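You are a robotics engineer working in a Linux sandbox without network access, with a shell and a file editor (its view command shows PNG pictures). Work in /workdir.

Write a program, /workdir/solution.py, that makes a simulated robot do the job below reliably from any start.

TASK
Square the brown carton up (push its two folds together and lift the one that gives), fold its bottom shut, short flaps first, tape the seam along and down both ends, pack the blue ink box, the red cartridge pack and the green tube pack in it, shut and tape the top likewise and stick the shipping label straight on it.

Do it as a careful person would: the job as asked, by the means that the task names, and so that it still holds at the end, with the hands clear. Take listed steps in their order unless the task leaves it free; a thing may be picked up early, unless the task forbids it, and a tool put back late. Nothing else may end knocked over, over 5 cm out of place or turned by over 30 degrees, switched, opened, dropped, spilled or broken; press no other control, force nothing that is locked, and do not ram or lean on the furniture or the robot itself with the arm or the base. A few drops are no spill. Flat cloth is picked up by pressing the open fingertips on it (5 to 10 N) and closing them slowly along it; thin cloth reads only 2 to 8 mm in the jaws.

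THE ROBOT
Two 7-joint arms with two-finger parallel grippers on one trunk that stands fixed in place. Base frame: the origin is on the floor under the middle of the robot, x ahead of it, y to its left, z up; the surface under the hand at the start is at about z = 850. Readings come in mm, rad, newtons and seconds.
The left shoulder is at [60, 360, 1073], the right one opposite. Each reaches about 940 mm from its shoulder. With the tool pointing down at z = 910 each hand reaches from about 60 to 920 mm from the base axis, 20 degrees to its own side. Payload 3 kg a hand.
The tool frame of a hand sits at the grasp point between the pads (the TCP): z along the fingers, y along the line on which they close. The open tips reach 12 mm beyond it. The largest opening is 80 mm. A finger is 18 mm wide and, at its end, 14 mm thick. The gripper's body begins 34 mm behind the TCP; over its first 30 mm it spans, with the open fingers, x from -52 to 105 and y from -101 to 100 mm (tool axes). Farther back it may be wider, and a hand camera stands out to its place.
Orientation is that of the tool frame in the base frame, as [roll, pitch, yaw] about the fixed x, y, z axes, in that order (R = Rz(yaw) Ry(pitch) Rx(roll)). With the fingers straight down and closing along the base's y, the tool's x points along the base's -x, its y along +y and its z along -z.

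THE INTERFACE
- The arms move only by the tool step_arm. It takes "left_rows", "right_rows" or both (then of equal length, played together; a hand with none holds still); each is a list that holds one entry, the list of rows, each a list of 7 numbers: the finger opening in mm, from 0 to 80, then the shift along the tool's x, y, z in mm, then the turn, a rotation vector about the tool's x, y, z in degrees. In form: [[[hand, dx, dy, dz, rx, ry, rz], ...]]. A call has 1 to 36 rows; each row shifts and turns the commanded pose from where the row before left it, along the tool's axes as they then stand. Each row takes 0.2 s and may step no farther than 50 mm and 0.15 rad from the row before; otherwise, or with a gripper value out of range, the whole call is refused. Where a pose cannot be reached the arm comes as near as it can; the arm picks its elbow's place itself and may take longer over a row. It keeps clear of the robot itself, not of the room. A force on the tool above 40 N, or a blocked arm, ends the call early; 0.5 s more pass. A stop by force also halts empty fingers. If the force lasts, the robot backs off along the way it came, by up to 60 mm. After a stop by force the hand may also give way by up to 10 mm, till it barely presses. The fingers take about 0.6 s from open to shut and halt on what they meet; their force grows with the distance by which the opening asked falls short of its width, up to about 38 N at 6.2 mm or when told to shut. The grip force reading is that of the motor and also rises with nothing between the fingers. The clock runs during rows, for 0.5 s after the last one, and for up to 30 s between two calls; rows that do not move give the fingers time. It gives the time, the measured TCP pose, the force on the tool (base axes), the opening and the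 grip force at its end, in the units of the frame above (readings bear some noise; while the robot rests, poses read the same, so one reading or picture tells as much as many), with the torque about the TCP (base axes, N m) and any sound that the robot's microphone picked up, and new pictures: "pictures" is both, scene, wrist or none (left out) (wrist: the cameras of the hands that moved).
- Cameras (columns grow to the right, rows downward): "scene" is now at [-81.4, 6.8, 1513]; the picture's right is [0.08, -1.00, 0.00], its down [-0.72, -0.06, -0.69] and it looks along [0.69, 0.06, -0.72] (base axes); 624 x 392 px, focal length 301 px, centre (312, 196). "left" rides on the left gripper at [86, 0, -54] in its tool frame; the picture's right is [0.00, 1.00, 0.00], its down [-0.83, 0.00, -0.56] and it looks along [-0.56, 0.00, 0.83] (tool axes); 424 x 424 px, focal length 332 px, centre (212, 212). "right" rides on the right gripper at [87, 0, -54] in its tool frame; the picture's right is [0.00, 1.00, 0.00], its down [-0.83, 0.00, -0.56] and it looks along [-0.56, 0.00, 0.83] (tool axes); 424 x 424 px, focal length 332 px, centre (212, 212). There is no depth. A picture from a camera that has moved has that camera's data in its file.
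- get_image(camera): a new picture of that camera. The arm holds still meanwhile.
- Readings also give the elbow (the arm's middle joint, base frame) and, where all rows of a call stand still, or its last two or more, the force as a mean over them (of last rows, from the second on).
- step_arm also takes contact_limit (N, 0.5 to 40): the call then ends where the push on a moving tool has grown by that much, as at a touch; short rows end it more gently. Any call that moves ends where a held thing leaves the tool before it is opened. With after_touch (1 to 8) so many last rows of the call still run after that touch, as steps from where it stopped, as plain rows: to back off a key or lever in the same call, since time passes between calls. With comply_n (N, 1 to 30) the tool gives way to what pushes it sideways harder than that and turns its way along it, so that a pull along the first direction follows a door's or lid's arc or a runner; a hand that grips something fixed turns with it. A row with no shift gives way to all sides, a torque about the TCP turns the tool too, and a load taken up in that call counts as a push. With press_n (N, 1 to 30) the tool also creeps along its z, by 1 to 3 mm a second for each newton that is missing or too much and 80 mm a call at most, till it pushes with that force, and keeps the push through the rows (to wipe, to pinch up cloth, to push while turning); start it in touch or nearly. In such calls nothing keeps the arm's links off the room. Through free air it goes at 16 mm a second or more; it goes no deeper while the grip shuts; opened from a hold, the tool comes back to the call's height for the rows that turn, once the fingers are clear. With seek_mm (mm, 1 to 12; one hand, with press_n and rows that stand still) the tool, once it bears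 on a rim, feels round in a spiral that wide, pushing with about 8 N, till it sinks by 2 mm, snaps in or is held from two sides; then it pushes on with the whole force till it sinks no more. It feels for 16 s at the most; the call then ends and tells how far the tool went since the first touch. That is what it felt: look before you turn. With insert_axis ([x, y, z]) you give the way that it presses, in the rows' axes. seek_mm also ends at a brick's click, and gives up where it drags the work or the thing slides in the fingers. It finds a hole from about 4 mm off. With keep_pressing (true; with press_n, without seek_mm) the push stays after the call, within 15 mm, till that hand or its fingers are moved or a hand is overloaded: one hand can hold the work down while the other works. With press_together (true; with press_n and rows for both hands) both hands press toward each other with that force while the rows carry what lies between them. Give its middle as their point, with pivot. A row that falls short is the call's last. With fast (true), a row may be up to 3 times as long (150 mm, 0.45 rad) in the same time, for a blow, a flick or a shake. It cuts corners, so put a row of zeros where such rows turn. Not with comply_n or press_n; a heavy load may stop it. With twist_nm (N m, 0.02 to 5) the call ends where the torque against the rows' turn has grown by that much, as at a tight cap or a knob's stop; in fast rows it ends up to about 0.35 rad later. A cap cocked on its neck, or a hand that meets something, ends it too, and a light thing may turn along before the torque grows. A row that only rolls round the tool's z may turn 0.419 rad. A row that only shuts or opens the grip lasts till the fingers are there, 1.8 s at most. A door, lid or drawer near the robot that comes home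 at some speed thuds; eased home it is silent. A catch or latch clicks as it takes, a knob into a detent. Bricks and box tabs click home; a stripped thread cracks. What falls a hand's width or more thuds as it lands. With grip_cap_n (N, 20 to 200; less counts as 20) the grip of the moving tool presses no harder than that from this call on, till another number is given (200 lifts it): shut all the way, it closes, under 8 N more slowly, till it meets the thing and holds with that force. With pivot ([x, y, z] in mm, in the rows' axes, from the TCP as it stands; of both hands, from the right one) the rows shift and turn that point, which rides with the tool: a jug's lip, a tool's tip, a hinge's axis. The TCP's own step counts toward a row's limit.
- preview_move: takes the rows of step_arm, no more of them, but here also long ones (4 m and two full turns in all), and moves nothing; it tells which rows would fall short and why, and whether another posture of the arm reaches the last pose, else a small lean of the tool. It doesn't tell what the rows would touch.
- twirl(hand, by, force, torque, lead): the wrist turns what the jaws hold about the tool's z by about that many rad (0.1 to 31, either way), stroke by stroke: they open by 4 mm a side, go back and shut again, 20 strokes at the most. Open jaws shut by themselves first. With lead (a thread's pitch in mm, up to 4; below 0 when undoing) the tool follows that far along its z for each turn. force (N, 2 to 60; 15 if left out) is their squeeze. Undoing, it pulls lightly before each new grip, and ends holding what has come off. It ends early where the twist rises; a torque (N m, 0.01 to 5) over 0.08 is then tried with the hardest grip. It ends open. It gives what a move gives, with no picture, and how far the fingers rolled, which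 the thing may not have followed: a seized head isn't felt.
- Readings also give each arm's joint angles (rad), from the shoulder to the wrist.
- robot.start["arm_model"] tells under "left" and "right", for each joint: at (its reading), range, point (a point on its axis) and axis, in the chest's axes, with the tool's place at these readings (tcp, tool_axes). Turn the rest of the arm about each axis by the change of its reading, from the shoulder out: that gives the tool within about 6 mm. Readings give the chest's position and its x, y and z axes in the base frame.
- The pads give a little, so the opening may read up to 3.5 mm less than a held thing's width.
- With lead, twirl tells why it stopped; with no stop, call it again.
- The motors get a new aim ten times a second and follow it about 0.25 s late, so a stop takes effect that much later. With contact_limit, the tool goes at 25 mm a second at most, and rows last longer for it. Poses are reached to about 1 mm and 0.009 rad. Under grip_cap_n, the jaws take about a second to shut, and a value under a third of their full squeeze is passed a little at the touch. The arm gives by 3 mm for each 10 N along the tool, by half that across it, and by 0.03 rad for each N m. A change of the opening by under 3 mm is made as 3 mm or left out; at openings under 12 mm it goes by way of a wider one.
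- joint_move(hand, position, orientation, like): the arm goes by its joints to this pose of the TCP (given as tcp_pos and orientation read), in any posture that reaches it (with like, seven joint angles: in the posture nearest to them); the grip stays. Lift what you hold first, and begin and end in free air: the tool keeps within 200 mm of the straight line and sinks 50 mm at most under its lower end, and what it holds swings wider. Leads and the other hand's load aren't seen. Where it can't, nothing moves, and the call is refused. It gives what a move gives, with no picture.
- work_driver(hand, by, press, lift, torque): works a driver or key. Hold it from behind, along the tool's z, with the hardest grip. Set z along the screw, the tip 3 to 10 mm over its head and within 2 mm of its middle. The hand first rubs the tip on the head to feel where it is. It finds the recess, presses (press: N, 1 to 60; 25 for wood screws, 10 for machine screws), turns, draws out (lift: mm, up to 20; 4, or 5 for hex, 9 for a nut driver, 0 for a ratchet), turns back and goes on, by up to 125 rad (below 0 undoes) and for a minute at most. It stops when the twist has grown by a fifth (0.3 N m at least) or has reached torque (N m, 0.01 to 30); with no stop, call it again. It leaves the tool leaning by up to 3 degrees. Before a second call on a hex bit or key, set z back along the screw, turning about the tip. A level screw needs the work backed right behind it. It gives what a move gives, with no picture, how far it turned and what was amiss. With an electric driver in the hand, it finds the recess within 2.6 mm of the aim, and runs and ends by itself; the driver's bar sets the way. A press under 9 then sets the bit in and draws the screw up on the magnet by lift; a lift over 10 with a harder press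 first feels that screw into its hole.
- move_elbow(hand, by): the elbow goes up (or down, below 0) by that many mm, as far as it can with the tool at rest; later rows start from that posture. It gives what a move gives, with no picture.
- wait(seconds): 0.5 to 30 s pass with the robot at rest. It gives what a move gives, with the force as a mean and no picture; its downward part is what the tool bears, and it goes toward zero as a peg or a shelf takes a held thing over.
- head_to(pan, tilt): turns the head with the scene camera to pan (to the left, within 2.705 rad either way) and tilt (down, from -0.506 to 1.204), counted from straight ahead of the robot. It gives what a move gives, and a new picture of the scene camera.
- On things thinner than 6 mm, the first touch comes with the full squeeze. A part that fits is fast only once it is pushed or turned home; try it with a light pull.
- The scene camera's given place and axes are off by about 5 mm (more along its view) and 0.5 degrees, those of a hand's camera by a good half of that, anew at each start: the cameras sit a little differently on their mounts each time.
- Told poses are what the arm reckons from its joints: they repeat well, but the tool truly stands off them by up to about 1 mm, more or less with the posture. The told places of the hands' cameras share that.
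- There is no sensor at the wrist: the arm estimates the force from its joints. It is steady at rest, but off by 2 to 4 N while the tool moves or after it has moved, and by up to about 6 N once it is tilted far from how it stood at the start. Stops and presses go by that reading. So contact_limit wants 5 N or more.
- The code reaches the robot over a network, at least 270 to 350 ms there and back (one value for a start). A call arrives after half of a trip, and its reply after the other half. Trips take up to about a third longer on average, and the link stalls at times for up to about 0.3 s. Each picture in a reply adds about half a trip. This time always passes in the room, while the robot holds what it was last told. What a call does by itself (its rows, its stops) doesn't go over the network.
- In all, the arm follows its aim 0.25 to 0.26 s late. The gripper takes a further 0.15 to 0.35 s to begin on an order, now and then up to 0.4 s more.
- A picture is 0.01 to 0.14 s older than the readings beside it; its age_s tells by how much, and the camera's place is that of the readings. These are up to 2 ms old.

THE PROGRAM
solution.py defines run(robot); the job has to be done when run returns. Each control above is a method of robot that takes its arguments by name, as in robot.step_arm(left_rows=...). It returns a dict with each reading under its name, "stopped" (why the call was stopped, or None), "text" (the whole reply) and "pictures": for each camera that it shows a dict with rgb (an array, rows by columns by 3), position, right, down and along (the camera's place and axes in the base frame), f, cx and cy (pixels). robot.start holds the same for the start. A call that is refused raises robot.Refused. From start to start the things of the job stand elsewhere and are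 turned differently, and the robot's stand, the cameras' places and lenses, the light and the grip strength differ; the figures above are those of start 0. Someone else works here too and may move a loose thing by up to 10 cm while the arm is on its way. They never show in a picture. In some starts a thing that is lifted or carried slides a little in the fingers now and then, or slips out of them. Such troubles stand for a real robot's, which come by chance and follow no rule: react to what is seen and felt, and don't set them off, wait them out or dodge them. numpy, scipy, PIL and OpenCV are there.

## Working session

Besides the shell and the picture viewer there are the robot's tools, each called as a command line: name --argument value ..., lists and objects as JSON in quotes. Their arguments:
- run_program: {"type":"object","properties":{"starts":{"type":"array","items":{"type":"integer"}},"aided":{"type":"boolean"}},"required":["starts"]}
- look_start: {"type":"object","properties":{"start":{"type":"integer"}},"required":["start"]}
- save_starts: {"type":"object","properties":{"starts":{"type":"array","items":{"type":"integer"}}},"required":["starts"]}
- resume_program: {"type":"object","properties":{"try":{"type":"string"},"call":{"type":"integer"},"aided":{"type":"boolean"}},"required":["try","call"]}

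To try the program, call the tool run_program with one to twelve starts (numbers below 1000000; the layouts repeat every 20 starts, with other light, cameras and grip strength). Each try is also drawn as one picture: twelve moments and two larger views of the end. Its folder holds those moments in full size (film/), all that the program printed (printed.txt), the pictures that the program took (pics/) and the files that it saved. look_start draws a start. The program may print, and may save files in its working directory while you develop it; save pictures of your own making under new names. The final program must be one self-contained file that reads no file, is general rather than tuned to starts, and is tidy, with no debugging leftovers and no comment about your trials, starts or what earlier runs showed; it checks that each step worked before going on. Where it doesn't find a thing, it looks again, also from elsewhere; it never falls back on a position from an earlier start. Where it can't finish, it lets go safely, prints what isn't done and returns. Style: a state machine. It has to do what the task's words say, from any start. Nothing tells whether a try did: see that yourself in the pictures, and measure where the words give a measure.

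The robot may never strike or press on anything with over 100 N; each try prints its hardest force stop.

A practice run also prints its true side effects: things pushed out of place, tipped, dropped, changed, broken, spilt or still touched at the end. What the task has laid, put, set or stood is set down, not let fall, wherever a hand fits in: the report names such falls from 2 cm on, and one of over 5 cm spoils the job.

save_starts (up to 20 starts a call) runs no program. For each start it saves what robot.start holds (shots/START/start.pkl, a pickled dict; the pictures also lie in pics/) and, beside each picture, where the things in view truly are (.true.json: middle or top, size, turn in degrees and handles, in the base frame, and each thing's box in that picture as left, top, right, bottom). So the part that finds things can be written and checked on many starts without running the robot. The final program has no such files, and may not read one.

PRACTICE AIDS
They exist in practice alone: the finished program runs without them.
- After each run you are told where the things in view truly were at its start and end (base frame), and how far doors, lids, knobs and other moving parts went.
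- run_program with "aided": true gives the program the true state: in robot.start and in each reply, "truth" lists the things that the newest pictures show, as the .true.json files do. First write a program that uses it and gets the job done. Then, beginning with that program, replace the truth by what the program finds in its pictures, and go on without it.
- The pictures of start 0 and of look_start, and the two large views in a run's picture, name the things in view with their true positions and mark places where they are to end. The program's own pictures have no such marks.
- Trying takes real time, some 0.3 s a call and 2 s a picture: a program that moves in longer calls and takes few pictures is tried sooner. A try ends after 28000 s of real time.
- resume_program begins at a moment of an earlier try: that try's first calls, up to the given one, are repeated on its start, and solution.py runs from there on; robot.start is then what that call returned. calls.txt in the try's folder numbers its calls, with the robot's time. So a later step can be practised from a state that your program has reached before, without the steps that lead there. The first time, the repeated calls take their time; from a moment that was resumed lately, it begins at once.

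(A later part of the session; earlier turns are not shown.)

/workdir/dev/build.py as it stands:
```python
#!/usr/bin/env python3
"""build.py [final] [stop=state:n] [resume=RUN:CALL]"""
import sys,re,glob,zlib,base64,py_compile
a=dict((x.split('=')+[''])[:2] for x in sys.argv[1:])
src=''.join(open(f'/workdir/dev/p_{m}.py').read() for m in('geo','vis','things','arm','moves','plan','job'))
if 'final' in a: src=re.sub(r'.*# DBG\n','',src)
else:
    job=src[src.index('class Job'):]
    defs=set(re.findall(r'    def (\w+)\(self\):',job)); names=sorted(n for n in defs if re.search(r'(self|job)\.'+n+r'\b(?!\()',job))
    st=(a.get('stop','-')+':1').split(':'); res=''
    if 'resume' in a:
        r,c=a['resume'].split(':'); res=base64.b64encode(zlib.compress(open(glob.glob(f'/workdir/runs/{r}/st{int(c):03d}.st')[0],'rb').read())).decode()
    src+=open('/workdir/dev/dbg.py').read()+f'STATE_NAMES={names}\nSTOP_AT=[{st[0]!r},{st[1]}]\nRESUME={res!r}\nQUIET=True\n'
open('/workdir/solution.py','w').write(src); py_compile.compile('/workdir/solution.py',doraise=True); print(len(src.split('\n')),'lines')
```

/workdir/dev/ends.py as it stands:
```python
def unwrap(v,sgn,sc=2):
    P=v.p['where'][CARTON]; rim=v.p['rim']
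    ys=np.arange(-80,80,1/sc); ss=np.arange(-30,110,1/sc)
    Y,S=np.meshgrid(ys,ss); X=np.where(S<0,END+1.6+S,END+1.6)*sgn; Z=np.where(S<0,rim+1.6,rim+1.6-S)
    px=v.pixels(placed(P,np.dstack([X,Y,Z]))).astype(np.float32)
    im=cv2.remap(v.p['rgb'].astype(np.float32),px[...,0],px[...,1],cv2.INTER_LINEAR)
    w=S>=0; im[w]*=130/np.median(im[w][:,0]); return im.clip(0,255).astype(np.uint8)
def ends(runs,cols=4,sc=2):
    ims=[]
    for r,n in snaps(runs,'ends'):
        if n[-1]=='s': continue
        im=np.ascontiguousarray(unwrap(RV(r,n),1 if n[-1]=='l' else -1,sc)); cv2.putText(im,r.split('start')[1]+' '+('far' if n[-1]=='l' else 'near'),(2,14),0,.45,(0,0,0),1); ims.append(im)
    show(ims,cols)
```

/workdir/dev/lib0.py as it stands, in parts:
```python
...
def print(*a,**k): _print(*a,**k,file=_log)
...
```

View /tmp/chk0.png

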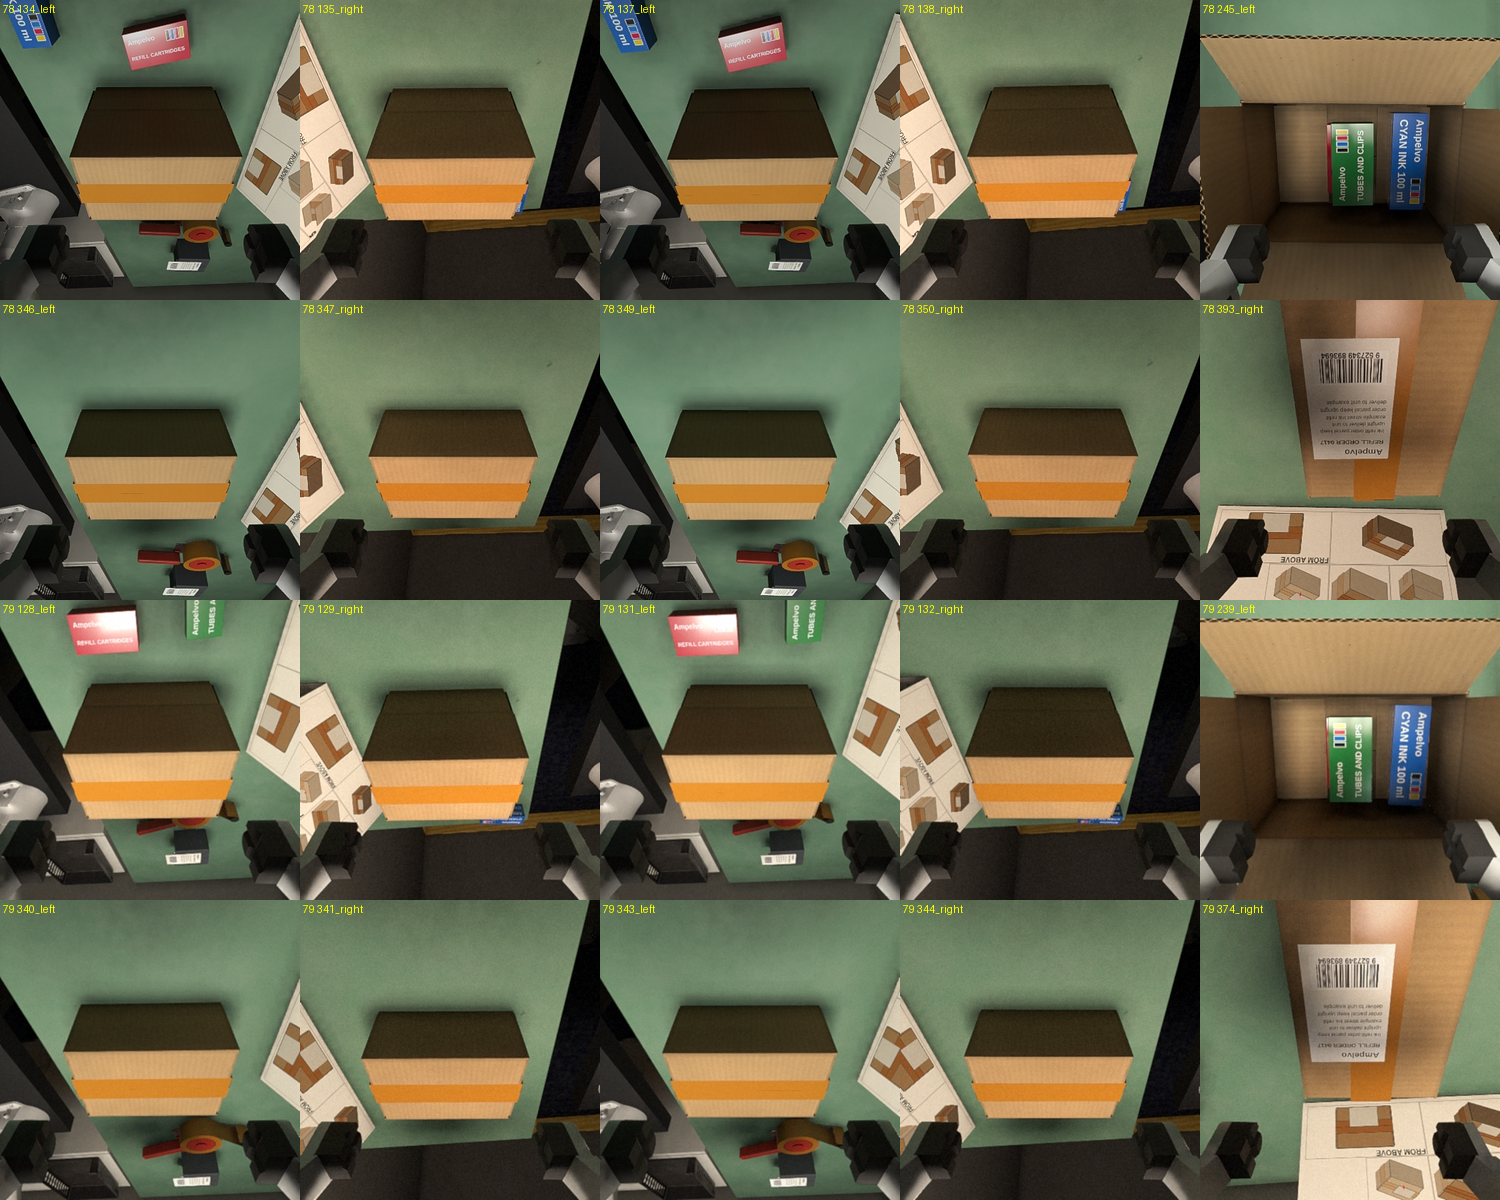

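View /tmp/chk1.png

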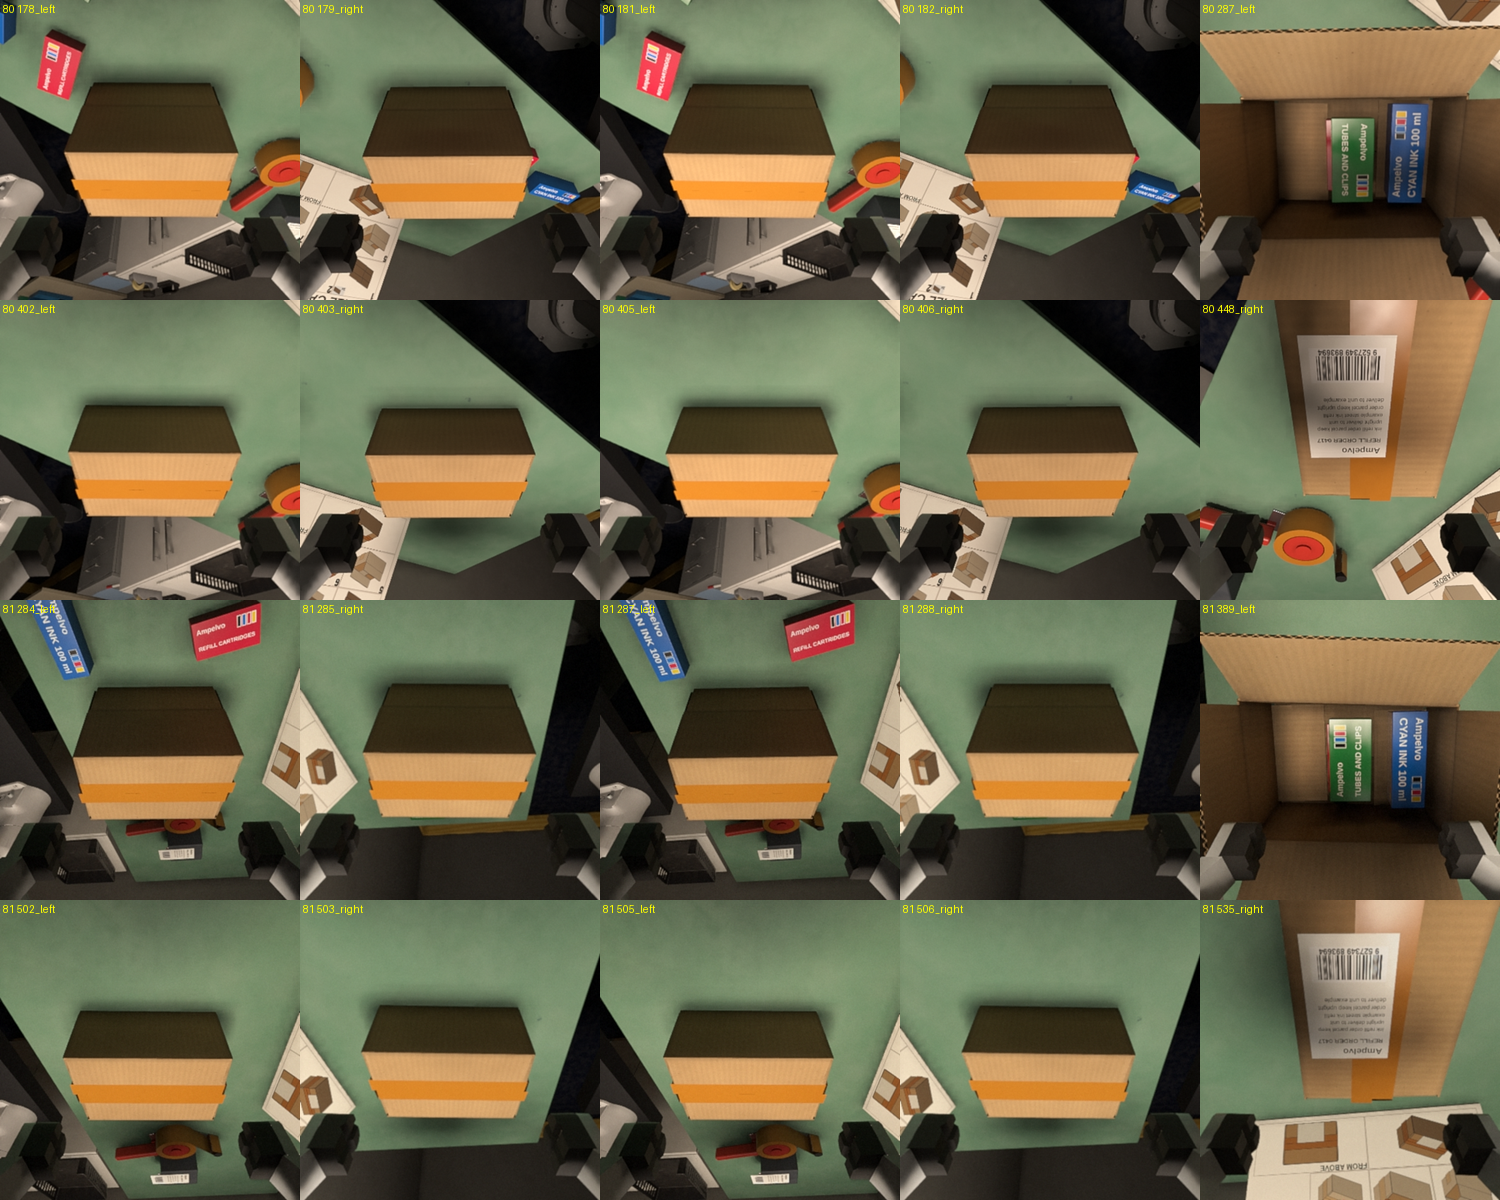

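View /tmp/chk2.png

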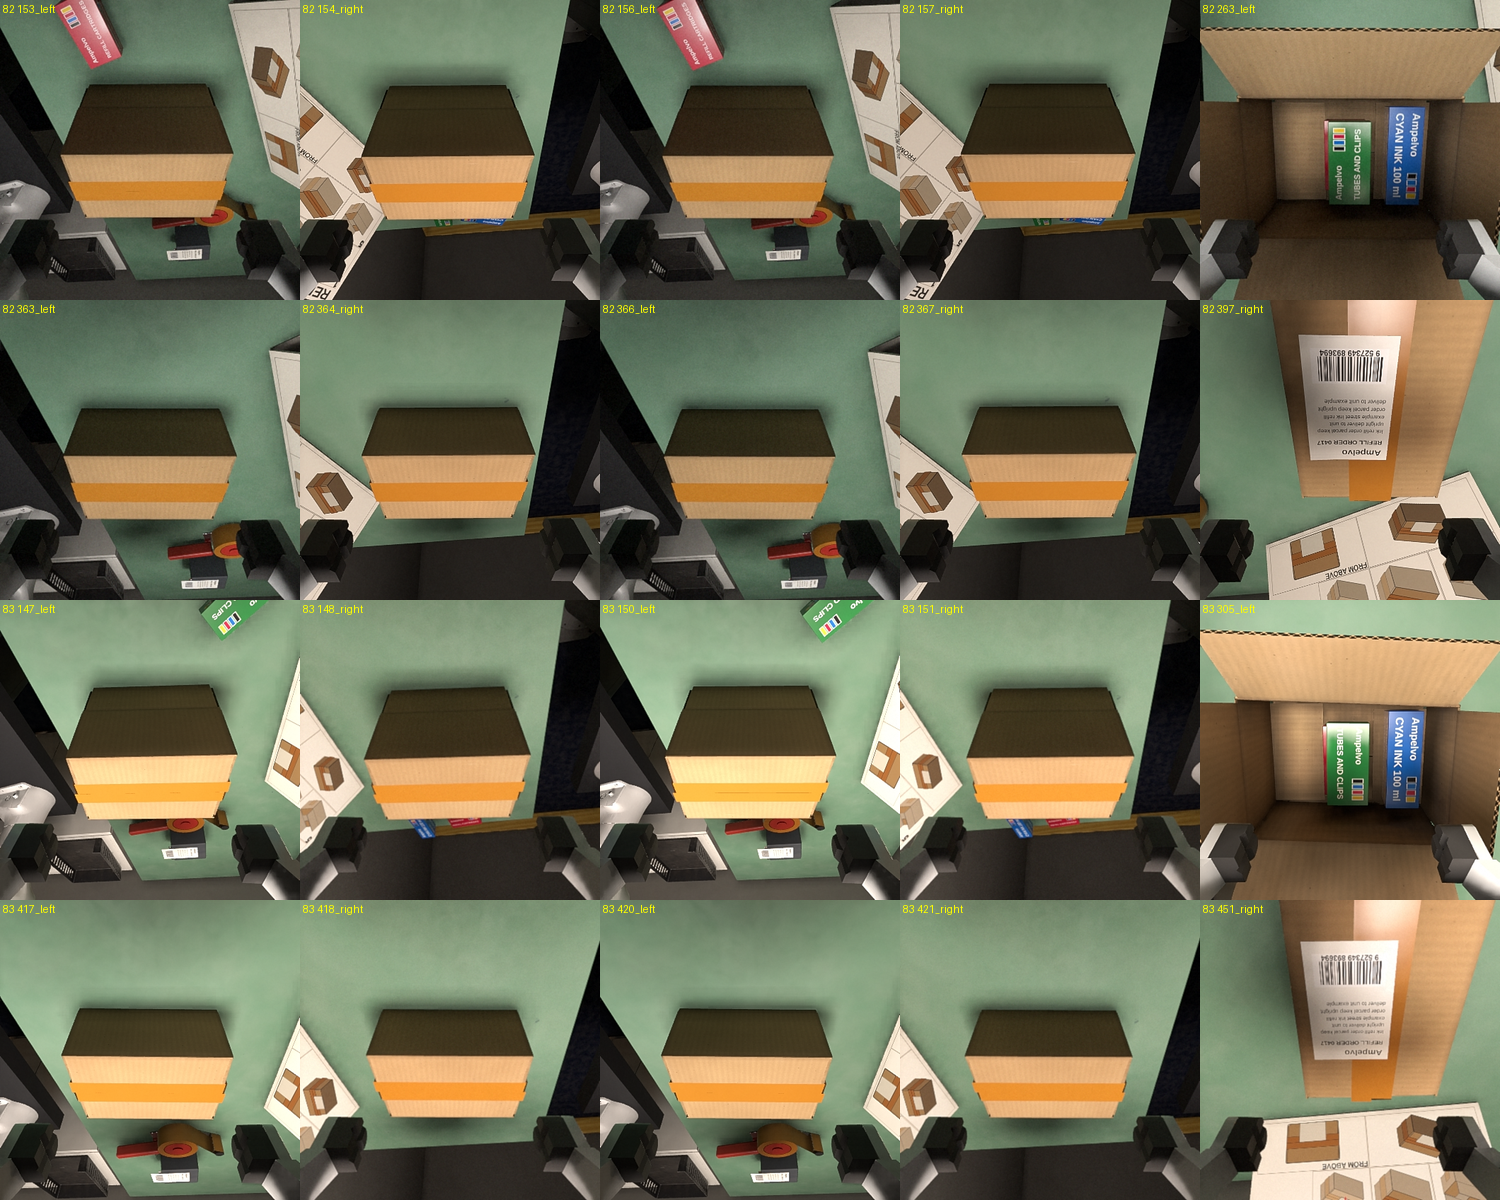

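View /tmp/chk3.png

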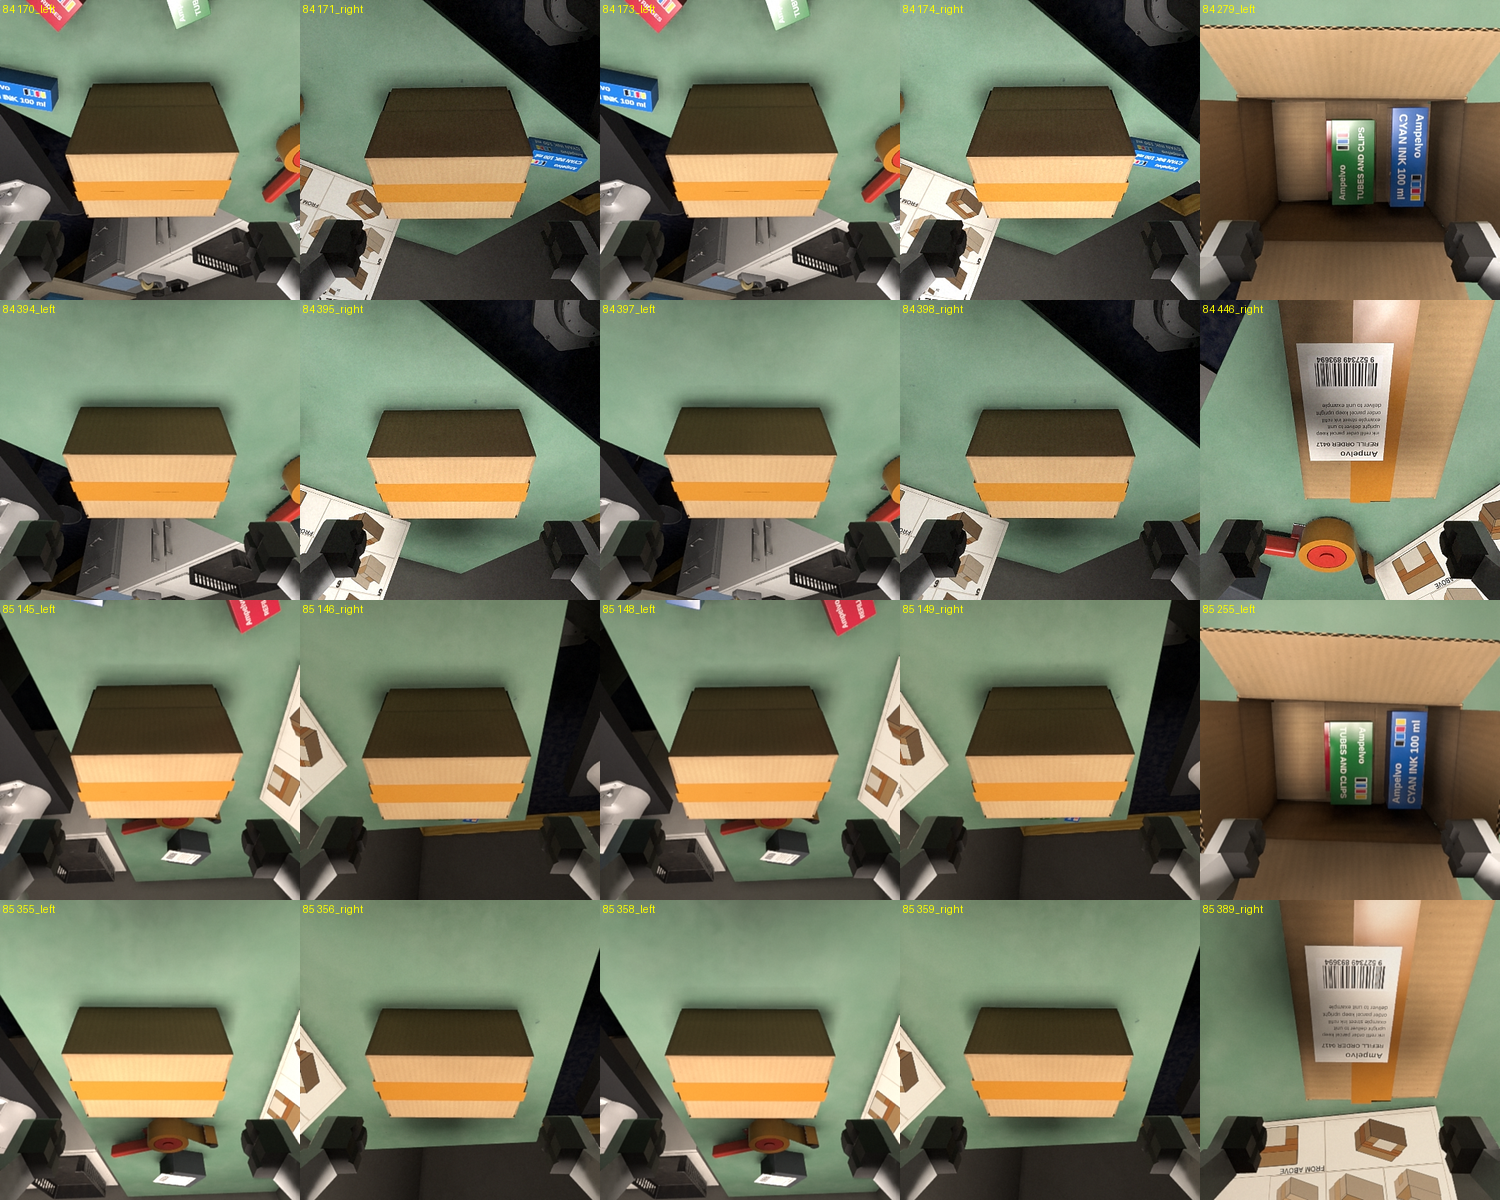

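View /tmp/chk4.png

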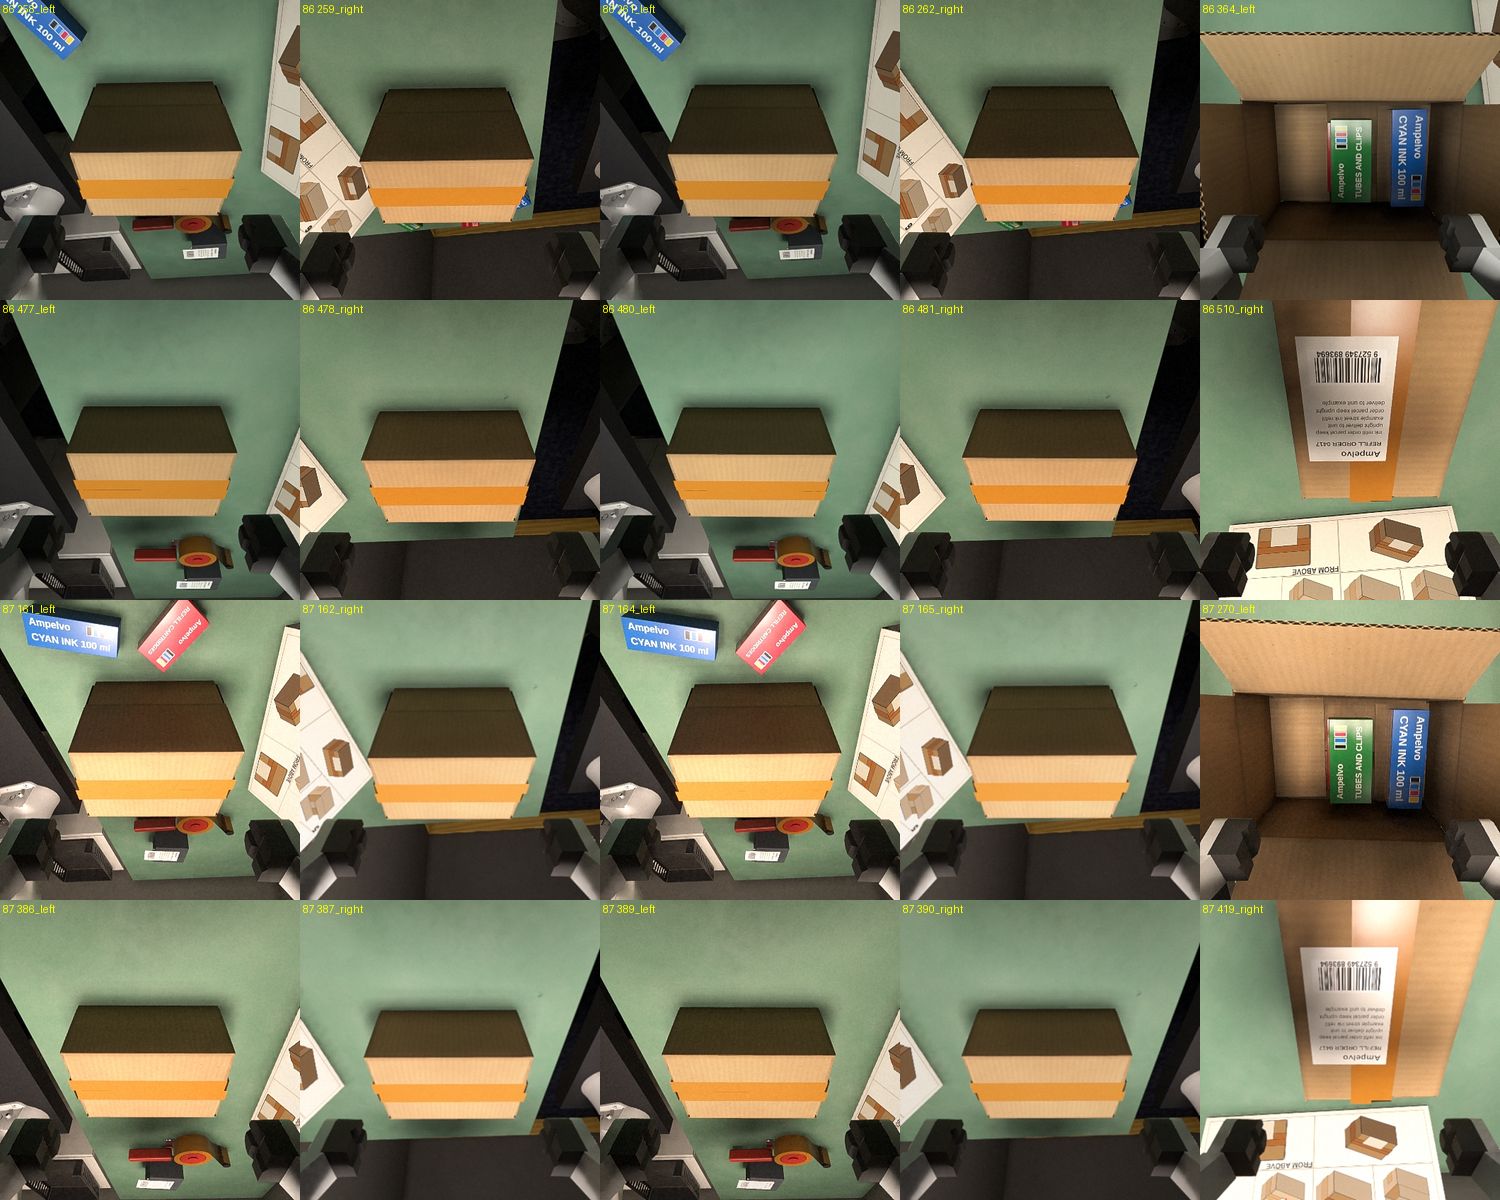

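```bash
cd /workdir; cat > /tmp/near.py <<'E'
from PIL import Image, ImageDraw
import glob, numpy as np, cv2
o=Image.new('RGB',(5*330,2*380))
for k,s in enumerate(range(78,88)):
    f=sorted(glob.glob(f'runs/091_start{s}/film/*.png'))[-1]
    im=Image.open(f).convert('RGB'); a=np.asarray(im).astype(float)
    h=cv2.cvtColor(np.asarray(im),cv2.COLOR_RGB2HSV)
    m=((h[...,0]>8)&(h[...,0]<25)&(h[...,1]>90)&(h[...,2]>50)).astype(np.uint8)
    m=cv2.morphologyEx(m,cv2.MORPH_OPEN,np.ones((7,7),np.uint8))
    n,l,st,c=cv2.connectedComponentsWithStats(m)
    j=1+np.argmax(st[1:,4]); x,y,w,hh=st[j,:4]
    cx,cy=x+w//2,y+hh-45
    cr=im.crop((cx-55,cy-63,cx+55,cy+63)).resize((330,380),Image.LANCZOS)
    cr=Image.fromarray((255*(np.asarray(cr)/255.)**0.7).astype(np.uint8))
    ImageDraw.Draw(cr).text((3,3),str(s),fill=(255,0,0))
    o.paste(cr,(330*(k%5),380*(k//5)))
o.save('/tmp/near.png'); print(im.size)
E
python3 /tmp/near.py; grep -n "def ends" -A28 dev/tv.py tv.py 2>/dev/null | head -60; grep -n "ends" dev/p_*.py dev/build.py | head; ls dev
```

```text
(640, 400)
dev/p_job.py:370:        snap('ends', LEFT, RIGHT, 'scene')    # DBG
dev/p_moves.py:39:    ends = [on_edge(roll) @ end for roll in ((-90, -70, -45) if abs(end[2, 1]) > 0.5 else (0,))]
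dev/p_moves.py:40:    up = np.sign(ends[0][2, 2])
dev/p_moves.py:41:    way = [ends[0] @ at(along, 0, up * height) @ ry(90 + up * (90 - tilt))
dev/p_moves.py:43:    return way + [pose @ ry(90 + up * 90) for pose in ends]
dev/p_moves.py:134:    """The hand on the label's free end, from the line where that end bends up."""
dev/p_plan.py:98:    """Where both arms get round the carton, and the gun gets at both its ends."""
dev/p_plan.py:192:        ends = [HANDLE_END @ rx(face) for face in (0, 90, 180, 270)]
dev/p_plan.py:193:        options = [(gun @ end @ ry(angle) @ at(z=-2), righting_by_handle(end)) for end in ends for angle in range(-15, 196, 15)]
dev/p_plan.py:223:    """Where there is room for the gun, and for a way of the hand that ends on it."""
b.sh
build.py
dbg.py
drop.py
drops.py
ds.sh
dx.sh
e1.py
e10.py
e11.py
e12.py
e13.py
e14.py
e15.py
e16.py
e17.py
e18.py
e18_label.py
e19.py
e2.py
e3.py
e4.py
e5.py
e6.py
e7.py
e8.py
e9.py
ed.py
ends.py
feas.py
kin.py
lab.py
lay.py
leaf.py
lg.sh
lib0.py
mk.sh
mm.sh
mont.py
p_arm.py
p_geo.py
p_job.py
p_moves.py
p_plan.py
p_things.py
p_vis.py
packchk.py
packset.py
pdrop.py
pdrops.py
plans.py
py.sh
s1.py
s2.py
s3.py
s4.py
s5.py
sum.sh
tb.py
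tb2.py
tbench.py
tgun.py
tscene.py
ttube.py
tv.py
vt.py
x.sh
```

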